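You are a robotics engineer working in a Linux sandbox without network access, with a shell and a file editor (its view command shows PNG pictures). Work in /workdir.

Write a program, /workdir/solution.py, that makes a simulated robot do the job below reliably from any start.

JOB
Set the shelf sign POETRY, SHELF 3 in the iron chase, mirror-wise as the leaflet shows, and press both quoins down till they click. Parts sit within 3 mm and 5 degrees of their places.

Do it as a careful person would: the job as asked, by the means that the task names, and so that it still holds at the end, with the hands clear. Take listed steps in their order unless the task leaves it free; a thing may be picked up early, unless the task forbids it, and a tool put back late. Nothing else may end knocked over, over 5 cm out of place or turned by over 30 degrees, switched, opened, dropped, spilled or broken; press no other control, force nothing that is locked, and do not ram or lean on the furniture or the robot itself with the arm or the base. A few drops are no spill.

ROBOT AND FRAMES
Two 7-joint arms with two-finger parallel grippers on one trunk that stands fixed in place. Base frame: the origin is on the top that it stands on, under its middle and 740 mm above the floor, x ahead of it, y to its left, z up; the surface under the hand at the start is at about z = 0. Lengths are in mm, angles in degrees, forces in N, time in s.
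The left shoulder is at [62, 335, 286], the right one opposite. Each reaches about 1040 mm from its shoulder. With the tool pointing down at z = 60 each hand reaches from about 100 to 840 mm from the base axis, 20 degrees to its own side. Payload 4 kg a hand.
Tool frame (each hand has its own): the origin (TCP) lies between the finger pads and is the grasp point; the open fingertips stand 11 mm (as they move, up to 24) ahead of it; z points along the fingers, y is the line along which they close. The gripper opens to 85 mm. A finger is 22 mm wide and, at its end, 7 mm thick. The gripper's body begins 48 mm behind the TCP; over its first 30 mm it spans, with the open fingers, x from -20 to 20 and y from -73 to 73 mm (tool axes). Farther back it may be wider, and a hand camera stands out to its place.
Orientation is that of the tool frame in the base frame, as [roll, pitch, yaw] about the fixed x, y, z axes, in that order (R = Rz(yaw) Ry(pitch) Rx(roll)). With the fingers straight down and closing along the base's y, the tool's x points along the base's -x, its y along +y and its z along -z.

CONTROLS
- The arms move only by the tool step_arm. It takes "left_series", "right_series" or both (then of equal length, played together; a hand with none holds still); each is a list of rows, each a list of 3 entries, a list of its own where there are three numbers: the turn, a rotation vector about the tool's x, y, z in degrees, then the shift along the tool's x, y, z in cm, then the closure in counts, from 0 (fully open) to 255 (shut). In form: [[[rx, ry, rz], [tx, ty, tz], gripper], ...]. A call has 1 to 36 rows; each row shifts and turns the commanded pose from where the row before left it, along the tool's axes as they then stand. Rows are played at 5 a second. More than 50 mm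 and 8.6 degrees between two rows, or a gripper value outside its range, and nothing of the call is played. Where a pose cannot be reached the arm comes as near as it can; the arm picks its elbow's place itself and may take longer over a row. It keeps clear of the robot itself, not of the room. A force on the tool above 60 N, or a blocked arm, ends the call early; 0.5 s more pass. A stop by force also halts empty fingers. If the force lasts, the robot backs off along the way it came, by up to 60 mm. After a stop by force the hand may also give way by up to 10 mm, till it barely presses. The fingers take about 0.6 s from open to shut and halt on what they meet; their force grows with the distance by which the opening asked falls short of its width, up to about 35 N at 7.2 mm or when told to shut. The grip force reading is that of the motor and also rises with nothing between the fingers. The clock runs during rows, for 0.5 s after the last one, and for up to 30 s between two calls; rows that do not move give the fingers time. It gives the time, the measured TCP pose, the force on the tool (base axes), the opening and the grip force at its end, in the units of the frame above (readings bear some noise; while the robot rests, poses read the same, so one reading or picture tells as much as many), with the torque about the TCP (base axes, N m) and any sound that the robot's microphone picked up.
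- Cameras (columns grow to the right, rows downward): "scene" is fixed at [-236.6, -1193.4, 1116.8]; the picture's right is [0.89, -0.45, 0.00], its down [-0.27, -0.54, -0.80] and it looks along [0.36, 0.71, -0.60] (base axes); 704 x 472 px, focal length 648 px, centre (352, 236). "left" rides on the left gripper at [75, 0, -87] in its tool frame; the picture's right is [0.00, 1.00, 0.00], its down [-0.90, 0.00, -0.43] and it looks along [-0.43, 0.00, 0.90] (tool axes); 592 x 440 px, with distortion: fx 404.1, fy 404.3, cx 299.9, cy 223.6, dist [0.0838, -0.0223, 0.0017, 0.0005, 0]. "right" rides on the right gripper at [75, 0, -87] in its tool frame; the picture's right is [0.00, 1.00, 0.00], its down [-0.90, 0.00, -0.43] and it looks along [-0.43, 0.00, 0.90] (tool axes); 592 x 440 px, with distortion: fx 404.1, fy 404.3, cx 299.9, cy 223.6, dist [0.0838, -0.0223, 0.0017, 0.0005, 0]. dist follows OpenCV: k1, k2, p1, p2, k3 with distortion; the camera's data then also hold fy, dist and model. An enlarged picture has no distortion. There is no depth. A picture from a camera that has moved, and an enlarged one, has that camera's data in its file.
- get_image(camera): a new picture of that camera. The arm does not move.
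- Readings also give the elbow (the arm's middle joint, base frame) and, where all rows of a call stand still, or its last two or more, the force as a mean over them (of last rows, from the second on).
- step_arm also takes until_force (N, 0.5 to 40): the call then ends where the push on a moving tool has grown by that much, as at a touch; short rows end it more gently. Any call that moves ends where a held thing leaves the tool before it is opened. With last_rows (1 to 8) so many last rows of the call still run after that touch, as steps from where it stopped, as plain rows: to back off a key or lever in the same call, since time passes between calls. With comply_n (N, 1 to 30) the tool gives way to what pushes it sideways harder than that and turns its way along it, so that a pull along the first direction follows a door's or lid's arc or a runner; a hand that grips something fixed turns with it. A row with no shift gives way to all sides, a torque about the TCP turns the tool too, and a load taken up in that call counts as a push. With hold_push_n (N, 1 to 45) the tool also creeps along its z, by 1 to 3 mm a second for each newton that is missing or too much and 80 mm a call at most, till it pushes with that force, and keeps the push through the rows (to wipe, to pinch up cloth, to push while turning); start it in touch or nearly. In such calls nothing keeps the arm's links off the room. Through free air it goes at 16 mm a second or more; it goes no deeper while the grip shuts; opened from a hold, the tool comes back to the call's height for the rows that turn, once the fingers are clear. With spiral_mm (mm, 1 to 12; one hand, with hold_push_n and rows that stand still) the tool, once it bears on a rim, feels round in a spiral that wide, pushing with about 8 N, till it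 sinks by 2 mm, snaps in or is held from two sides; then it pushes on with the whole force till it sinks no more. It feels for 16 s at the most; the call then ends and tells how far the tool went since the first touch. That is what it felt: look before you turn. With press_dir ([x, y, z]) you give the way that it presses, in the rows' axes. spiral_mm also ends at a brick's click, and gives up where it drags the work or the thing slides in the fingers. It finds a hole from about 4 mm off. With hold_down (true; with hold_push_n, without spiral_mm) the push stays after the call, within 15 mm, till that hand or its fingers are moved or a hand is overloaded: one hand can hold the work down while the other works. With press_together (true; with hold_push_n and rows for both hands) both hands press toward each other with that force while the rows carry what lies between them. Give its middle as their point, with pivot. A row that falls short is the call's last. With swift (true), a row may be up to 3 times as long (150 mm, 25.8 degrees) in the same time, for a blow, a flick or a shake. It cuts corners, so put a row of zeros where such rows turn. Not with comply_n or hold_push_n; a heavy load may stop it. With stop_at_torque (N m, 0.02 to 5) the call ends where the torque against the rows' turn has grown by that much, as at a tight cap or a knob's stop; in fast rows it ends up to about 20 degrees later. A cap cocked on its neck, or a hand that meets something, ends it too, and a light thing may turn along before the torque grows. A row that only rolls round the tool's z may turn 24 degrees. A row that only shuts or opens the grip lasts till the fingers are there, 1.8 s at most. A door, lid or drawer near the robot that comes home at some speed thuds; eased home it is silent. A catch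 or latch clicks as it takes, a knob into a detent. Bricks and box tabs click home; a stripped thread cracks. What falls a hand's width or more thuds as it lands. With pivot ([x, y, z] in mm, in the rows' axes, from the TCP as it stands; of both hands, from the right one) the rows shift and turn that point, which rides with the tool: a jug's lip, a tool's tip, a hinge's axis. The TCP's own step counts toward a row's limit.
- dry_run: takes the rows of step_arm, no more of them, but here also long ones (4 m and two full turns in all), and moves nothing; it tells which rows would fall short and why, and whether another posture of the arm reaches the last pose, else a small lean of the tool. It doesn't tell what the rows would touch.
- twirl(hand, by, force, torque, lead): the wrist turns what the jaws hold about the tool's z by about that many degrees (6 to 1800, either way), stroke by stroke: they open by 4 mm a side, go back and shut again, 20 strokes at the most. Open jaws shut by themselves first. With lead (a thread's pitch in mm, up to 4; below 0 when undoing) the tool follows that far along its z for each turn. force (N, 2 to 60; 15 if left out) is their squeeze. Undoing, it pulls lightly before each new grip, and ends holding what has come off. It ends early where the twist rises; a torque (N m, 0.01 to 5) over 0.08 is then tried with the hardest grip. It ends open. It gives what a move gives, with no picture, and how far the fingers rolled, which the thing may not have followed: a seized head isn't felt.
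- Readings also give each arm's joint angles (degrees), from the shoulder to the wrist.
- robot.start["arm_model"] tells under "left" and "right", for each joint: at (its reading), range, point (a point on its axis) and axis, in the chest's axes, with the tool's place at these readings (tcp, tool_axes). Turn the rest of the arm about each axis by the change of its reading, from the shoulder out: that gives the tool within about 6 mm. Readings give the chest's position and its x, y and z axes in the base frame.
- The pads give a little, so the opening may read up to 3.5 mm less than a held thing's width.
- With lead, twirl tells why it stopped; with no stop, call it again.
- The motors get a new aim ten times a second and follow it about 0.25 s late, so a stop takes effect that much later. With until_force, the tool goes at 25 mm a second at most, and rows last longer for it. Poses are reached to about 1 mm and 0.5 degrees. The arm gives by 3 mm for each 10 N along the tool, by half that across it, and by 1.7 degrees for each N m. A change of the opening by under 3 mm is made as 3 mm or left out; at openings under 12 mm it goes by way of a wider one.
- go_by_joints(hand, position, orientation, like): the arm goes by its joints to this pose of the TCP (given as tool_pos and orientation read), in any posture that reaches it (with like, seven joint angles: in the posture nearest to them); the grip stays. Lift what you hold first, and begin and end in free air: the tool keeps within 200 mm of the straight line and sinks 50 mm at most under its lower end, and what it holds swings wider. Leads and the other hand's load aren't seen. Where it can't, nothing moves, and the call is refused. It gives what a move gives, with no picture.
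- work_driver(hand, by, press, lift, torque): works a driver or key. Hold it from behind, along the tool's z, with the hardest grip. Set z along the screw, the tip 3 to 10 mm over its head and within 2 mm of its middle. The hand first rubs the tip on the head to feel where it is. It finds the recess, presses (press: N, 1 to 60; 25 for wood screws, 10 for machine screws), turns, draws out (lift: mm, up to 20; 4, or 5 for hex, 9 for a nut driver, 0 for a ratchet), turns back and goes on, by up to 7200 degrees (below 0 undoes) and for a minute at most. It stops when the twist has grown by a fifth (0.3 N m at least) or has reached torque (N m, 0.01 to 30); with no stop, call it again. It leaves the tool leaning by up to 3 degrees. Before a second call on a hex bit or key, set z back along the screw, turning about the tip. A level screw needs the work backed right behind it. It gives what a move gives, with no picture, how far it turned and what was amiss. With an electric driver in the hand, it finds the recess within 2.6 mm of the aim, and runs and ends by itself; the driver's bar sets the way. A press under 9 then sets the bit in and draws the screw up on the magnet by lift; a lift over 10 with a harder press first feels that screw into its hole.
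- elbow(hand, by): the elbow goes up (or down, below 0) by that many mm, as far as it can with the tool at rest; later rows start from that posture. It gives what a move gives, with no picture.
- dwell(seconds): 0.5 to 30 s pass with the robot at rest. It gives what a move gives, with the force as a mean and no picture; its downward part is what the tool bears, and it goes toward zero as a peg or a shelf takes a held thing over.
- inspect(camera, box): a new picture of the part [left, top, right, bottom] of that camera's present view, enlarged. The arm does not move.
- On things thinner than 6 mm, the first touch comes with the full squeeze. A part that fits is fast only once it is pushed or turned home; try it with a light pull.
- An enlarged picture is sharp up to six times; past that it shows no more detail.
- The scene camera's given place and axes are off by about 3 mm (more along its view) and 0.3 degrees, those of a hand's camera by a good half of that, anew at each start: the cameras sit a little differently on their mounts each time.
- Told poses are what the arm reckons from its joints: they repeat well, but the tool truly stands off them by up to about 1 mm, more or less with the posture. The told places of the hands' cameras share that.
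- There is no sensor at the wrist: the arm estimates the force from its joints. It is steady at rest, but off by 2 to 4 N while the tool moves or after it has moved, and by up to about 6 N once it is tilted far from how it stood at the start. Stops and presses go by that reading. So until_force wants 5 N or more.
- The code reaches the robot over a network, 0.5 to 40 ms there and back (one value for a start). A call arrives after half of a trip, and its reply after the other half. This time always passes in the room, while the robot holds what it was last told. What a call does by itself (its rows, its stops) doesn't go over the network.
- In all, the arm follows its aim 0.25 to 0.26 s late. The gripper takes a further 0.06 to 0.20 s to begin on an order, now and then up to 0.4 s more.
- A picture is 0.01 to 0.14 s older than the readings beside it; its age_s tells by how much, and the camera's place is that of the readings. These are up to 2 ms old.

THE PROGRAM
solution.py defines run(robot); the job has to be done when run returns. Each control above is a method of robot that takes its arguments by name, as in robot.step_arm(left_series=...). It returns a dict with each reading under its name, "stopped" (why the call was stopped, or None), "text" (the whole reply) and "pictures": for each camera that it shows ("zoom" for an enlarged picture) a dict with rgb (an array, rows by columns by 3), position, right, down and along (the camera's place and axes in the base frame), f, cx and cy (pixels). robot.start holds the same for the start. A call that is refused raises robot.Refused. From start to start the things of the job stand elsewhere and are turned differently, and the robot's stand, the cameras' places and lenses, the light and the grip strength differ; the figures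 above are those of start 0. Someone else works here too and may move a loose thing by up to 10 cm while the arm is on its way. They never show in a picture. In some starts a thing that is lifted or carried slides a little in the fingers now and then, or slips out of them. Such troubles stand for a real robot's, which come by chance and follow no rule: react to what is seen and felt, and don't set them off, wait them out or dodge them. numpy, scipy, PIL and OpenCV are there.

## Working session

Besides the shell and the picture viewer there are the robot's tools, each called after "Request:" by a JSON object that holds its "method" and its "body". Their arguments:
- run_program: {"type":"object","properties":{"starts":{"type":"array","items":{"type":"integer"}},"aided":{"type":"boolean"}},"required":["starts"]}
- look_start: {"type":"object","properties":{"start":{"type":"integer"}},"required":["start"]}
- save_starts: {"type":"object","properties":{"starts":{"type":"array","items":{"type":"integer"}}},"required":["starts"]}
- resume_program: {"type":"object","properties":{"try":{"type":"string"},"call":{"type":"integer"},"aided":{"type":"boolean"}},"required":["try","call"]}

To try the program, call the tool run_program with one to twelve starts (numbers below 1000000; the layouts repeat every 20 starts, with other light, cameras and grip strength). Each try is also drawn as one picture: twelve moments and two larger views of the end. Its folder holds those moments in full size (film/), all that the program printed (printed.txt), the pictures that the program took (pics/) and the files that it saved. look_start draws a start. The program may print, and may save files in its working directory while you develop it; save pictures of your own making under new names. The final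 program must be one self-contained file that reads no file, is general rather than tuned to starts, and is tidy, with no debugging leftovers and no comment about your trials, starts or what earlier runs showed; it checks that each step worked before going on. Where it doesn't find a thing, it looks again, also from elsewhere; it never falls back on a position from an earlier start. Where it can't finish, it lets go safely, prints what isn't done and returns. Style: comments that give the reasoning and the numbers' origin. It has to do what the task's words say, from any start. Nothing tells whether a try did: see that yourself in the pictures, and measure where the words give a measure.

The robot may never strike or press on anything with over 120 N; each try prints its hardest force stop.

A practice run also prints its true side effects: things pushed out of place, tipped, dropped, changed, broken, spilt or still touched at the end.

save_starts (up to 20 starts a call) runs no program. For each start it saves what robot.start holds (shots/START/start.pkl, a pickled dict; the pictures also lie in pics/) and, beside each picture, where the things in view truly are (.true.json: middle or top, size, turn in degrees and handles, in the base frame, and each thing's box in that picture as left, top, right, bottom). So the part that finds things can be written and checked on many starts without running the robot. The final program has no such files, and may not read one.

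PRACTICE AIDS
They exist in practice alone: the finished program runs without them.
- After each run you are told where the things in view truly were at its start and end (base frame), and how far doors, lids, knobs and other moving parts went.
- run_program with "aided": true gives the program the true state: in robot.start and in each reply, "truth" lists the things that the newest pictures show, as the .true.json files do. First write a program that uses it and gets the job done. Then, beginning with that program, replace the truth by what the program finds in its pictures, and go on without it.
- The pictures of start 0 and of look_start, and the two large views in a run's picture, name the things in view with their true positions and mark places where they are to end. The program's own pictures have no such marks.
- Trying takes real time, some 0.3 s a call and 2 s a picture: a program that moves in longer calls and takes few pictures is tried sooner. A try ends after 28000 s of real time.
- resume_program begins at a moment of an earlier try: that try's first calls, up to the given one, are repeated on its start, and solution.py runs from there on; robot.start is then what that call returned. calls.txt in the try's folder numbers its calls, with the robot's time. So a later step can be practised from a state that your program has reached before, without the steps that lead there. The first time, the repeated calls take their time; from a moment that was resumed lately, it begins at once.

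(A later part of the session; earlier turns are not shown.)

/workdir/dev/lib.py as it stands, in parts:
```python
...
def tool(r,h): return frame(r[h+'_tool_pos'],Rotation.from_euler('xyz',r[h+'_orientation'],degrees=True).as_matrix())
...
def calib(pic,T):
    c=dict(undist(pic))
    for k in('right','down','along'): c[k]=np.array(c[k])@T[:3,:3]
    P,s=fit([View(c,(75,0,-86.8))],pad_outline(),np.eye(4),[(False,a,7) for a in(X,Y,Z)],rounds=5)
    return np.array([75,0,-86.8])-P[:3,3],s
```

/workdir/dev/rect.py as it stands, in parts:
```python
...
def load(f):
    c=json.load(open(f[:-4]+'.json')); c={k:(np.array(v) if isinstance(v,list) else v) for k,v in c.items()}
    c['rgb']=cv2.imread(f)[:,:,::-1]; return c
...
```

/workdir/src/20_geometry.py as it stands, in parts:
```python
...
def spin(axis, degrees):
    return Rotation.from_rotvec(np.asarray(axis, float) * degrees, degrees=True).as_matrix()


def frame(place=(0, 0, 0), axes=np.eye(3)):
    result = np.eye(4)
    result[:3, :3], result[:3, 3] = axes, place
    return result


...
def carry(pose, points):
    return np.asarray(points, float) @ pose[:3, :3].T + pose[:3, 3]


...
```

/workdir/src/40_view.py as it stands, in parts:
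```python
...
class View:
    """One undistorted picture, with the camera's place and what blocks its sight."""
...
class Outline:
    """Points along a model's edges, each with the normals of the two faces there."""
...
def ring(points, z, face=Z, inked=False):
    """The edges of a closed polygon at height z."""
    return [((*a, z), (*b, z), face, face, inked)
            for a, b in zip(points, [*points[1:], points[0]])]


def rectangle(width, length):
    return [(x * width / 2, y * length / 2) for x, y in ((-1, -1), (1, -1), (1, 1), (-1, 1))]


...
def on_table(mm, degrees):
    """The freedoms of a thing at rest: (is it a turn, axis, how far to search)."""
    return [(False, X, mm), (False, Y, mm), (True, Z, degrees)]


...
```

View /workdir/view/a.png

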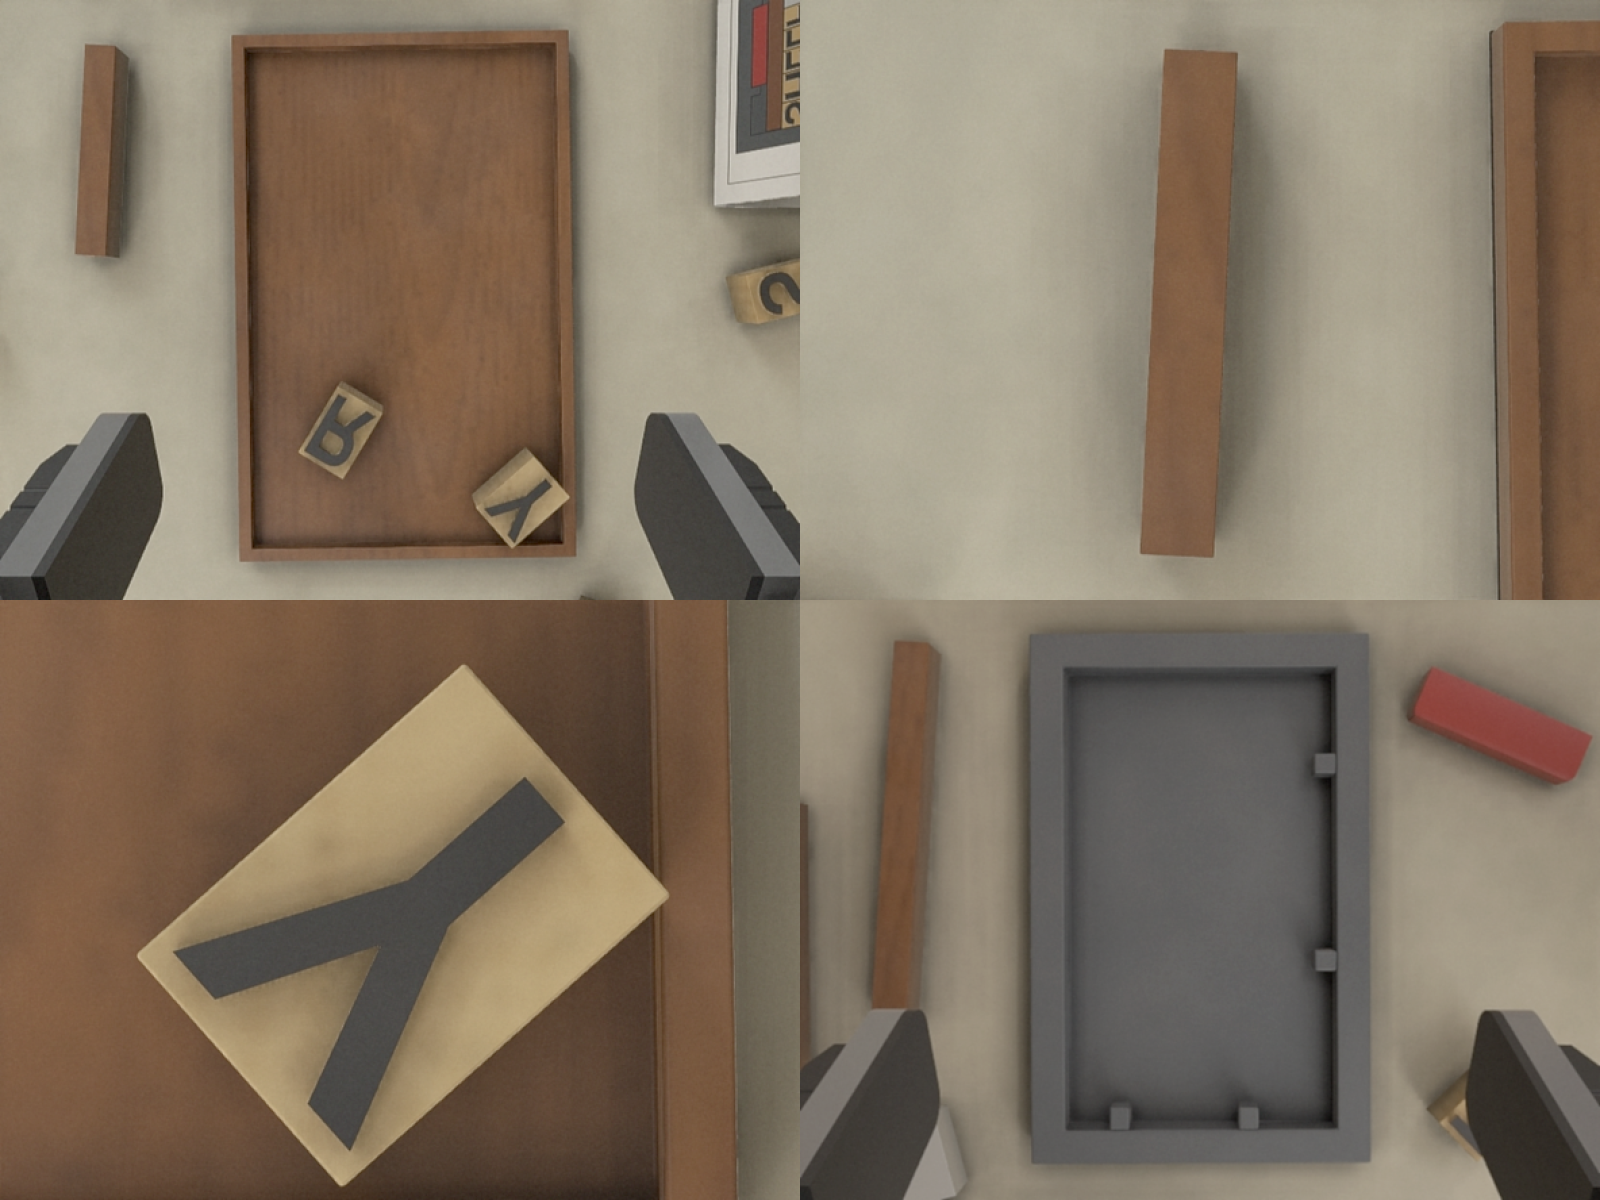

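```bash
cd /workdir; cat > dev/meas3.py <<'E'
import sys; sys.path.insert(0,'/workdir/dev')
from lib import *
d=pickle.load(open('runs/011_start0/data.pkl','rb')); M={}; V=[]
for x in d:
    h,name,pic,r=x[:4]; T=tool(r,h)
    if name=='fingers': M[h],s=calib(pic,T); continue
    if name in('tray','short','trayc'): V.append(View(pic,carry(T,M[h])))
for h in (10,12,13,14,15,16,17,18,20):
    print(h,max((round(fit(V,Outline(ring(rectangle(L-2*w,W-2*w),h)+ring(rectangle(L,W),h),2),frame((418,-145,0),spin(Z,90)),on_table(3,1.5),rounds=4)[1],3),L,W,w) for L in(242,244) for W in(154,155) for w in(5,6)))
G=pickle.load(open('dev/glyphs.pkl','rb')); out=[]
def area(p): return np.sum(p[:,0]*np.roll(p[:,1],-1)-p[:,1]*np.roll(p[:,0],-1))/2
for k in 'POETRYSHLF3AN':
    w,polys,_=G[k]; al=np.vstack(polys); mid=(al.min(0)+al.max(0))/2; res=[]
    for p in sorted(polys,key=lambda p:-abs(area(p))):
        p=list(p-mid)
        while True:
            n=len(p); L=[np.linalg.norm(p[(i+1)%n]-p[i]) for i in range(n)]; i=int(np.argmin(L))
            if L[i]>(1.0 if k in'PORS3' else 1.3): break
            a,b,c,e=p[i-1],p[i],p[(i+1)%n],p[(i+2)%n]
            try: t=np.linalg.solve(np.c_[b-a,c-e],c-b); q=b+(b-a)*t[0]
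            except Exception: q=(b+c)/2
            if np.linalg.norm(q-(b+c)/2)>.8: q=(b+c)/2
            p[i]=q; del p[(i+1)%n]
        while True:
            n=len(p); D=[abs(np.linalg.det([p[(i+1)%n]-p[i-1],p[i]-p[i-1]]))/np.linalg.norm(p[(i+1)%n]-p[i-1]) for i in range(n)]; i=int(np.argmin(D))
            if D[i]>.27: break
            del p[i]
        p=np.array(p)
        if (area(p)>0)!=(not res): p=p[::-1]
        res.append(' '.join('%d,%d'%tuple(np.rint(q*10)) for q in p))
    import textwrap
    L=textwrap.wrap(' / '.join(res),84)
    out.append(f"    '{k}': '"+" '\n         '".join(L)+"',")
print('\n'.join(out))
E
python3 dev/meas3.py
```

```text
10 (np.float64(0.805), 244, 155, 6)
12 (np.float64(0.838), 244, 155, 6)
13 (np.float64(0.828), 244, 155, 6)
14 (np.float64(0.81), 242, 155, 6)
15 (np.float64(0.804), 242, 155, 6)
16 (np.float64(0.779), 242, 154, 6)
17 (np.float64(0.756), 242, 154, 6)
18 (np.float64(0.726), 244, 154, 6)
20 (np.float64(0.698), 244, 154, 6)
    'P': '-48,136 -68,121 -84,90 -89,50 -81,7 -66,-18 -39,-37 -20,-42 43,-43 45,-142 89,-145 '
         '89,142 -12,145 / -29,91 -6,99 45,99 43,4 -12,4 -24,8 -36,18 -43,38 -41,74',
    'O': '5,145 -21,143 -57,128 -75,112 -90,89 -100,63 -107,12 -102,-52 -78,-105 -47,-133 '
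         '-27,-141 -2,-145 22,-143 44,-135 76,-110 97,-69 107,-1 101,58 83,101 65,121 31,140 / '
         '-5,99 22,95 45,76 59,46 63,12 61,-30 50,-66 32,-89 7,-99 -19,-96 -46,-75 -58,-43 '
         '-63,-6 -59,39 -48,71 -30,91',
    'E': '-72,143 -72,99 38,96 38,26 -65,24 -66,-21 37,-23 39,-99 -78,-101 -78,-144 77,-144 '
         '78,142',
    'T': '-90,144 -91,100 -23,99 -22,-142 21,-144 22,99 90,100 91,143',
    'R': '-42,139 -67,122 -80,102 -87,48 -79,14 -65,-8 -42,-24 -96,-143 -49,-144 -1,-38 52,-38 '
         '53,-144 93,-145 95,143 -18,145 / -36,86 -13,98 50,98 52,14 -5,12 -28,18 -37,28 '
         '-43,45 -43,68',
    'Y': '-99,144 -24,-25 -23,-143 21,-144 23,-25 99,144 53,143 0,26 -54,143',
    'S': '-12,145 -39,141 -64,127 -79,107 -87,76 -47,68 -38,87 -26,99 -12,104 21,101 35,92 '
         '41,79 38,55 30,44 14,35 -46,17 -69,3 -88,-24 -94,-66 -89,-96 -68,-125 -38,-140 '
         '2,-145 45,-137 70,-122 83,-104 94,-70 54,-60 43,-82 22,-98 4,-101 -34,-96 -47,-81 '
         '-50,-55 -40,-38 -25,-28 29,-11 56,3 76,24 84,49 82,91 67,121 33,141',
    'H': '-107,144 -108,-143 -57,-143 -55,-20 56,-23 57,-145 108,-144 109,144 58,145 55,31 '
         '-56,29 -57,144',
    'L': '72,144 36,144 35,-100 -70,-99 -72,-144 72,-144',
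    'F': '-74,144 -76,100 33,99 34,9 -71,7 -72,-36 35,-39 36,-143 75,-144 76,144',
    '3': '-16,145 -36,140 -56,129 -70,113 -77,95 -80,61 -75,40 -58,18 -36,4 -59,-6 -75,-22 '
         '-84,-42 -86,-76 -77,-107 -60,-128 -29,-142 11,-145 43,-136 65,-120 81,-93 86,-67 '
         '41,-60 29,-87 11,-99 -12,-100 -30,-89 -37,-72 -35,-42 -23,-28 -13,-23 24,-19 25,24 '
         '-9,28 -21,35 -30,50 -30,83 -16,97 5,101 27,89 37,65 84,68 72,107 53,129 20,144',
    'A': '-26,144 -109,-143 -65,-143 -45,-71 44,-73 67,-144 109,-144 28,144 / 1,92 33,-26 '
         '-33,-25',
    'N': '103,144 47,145 -59,-71 -61,145 -104,143 -102,-145 -45,-145 59,69 61,-145 104,-143',
```

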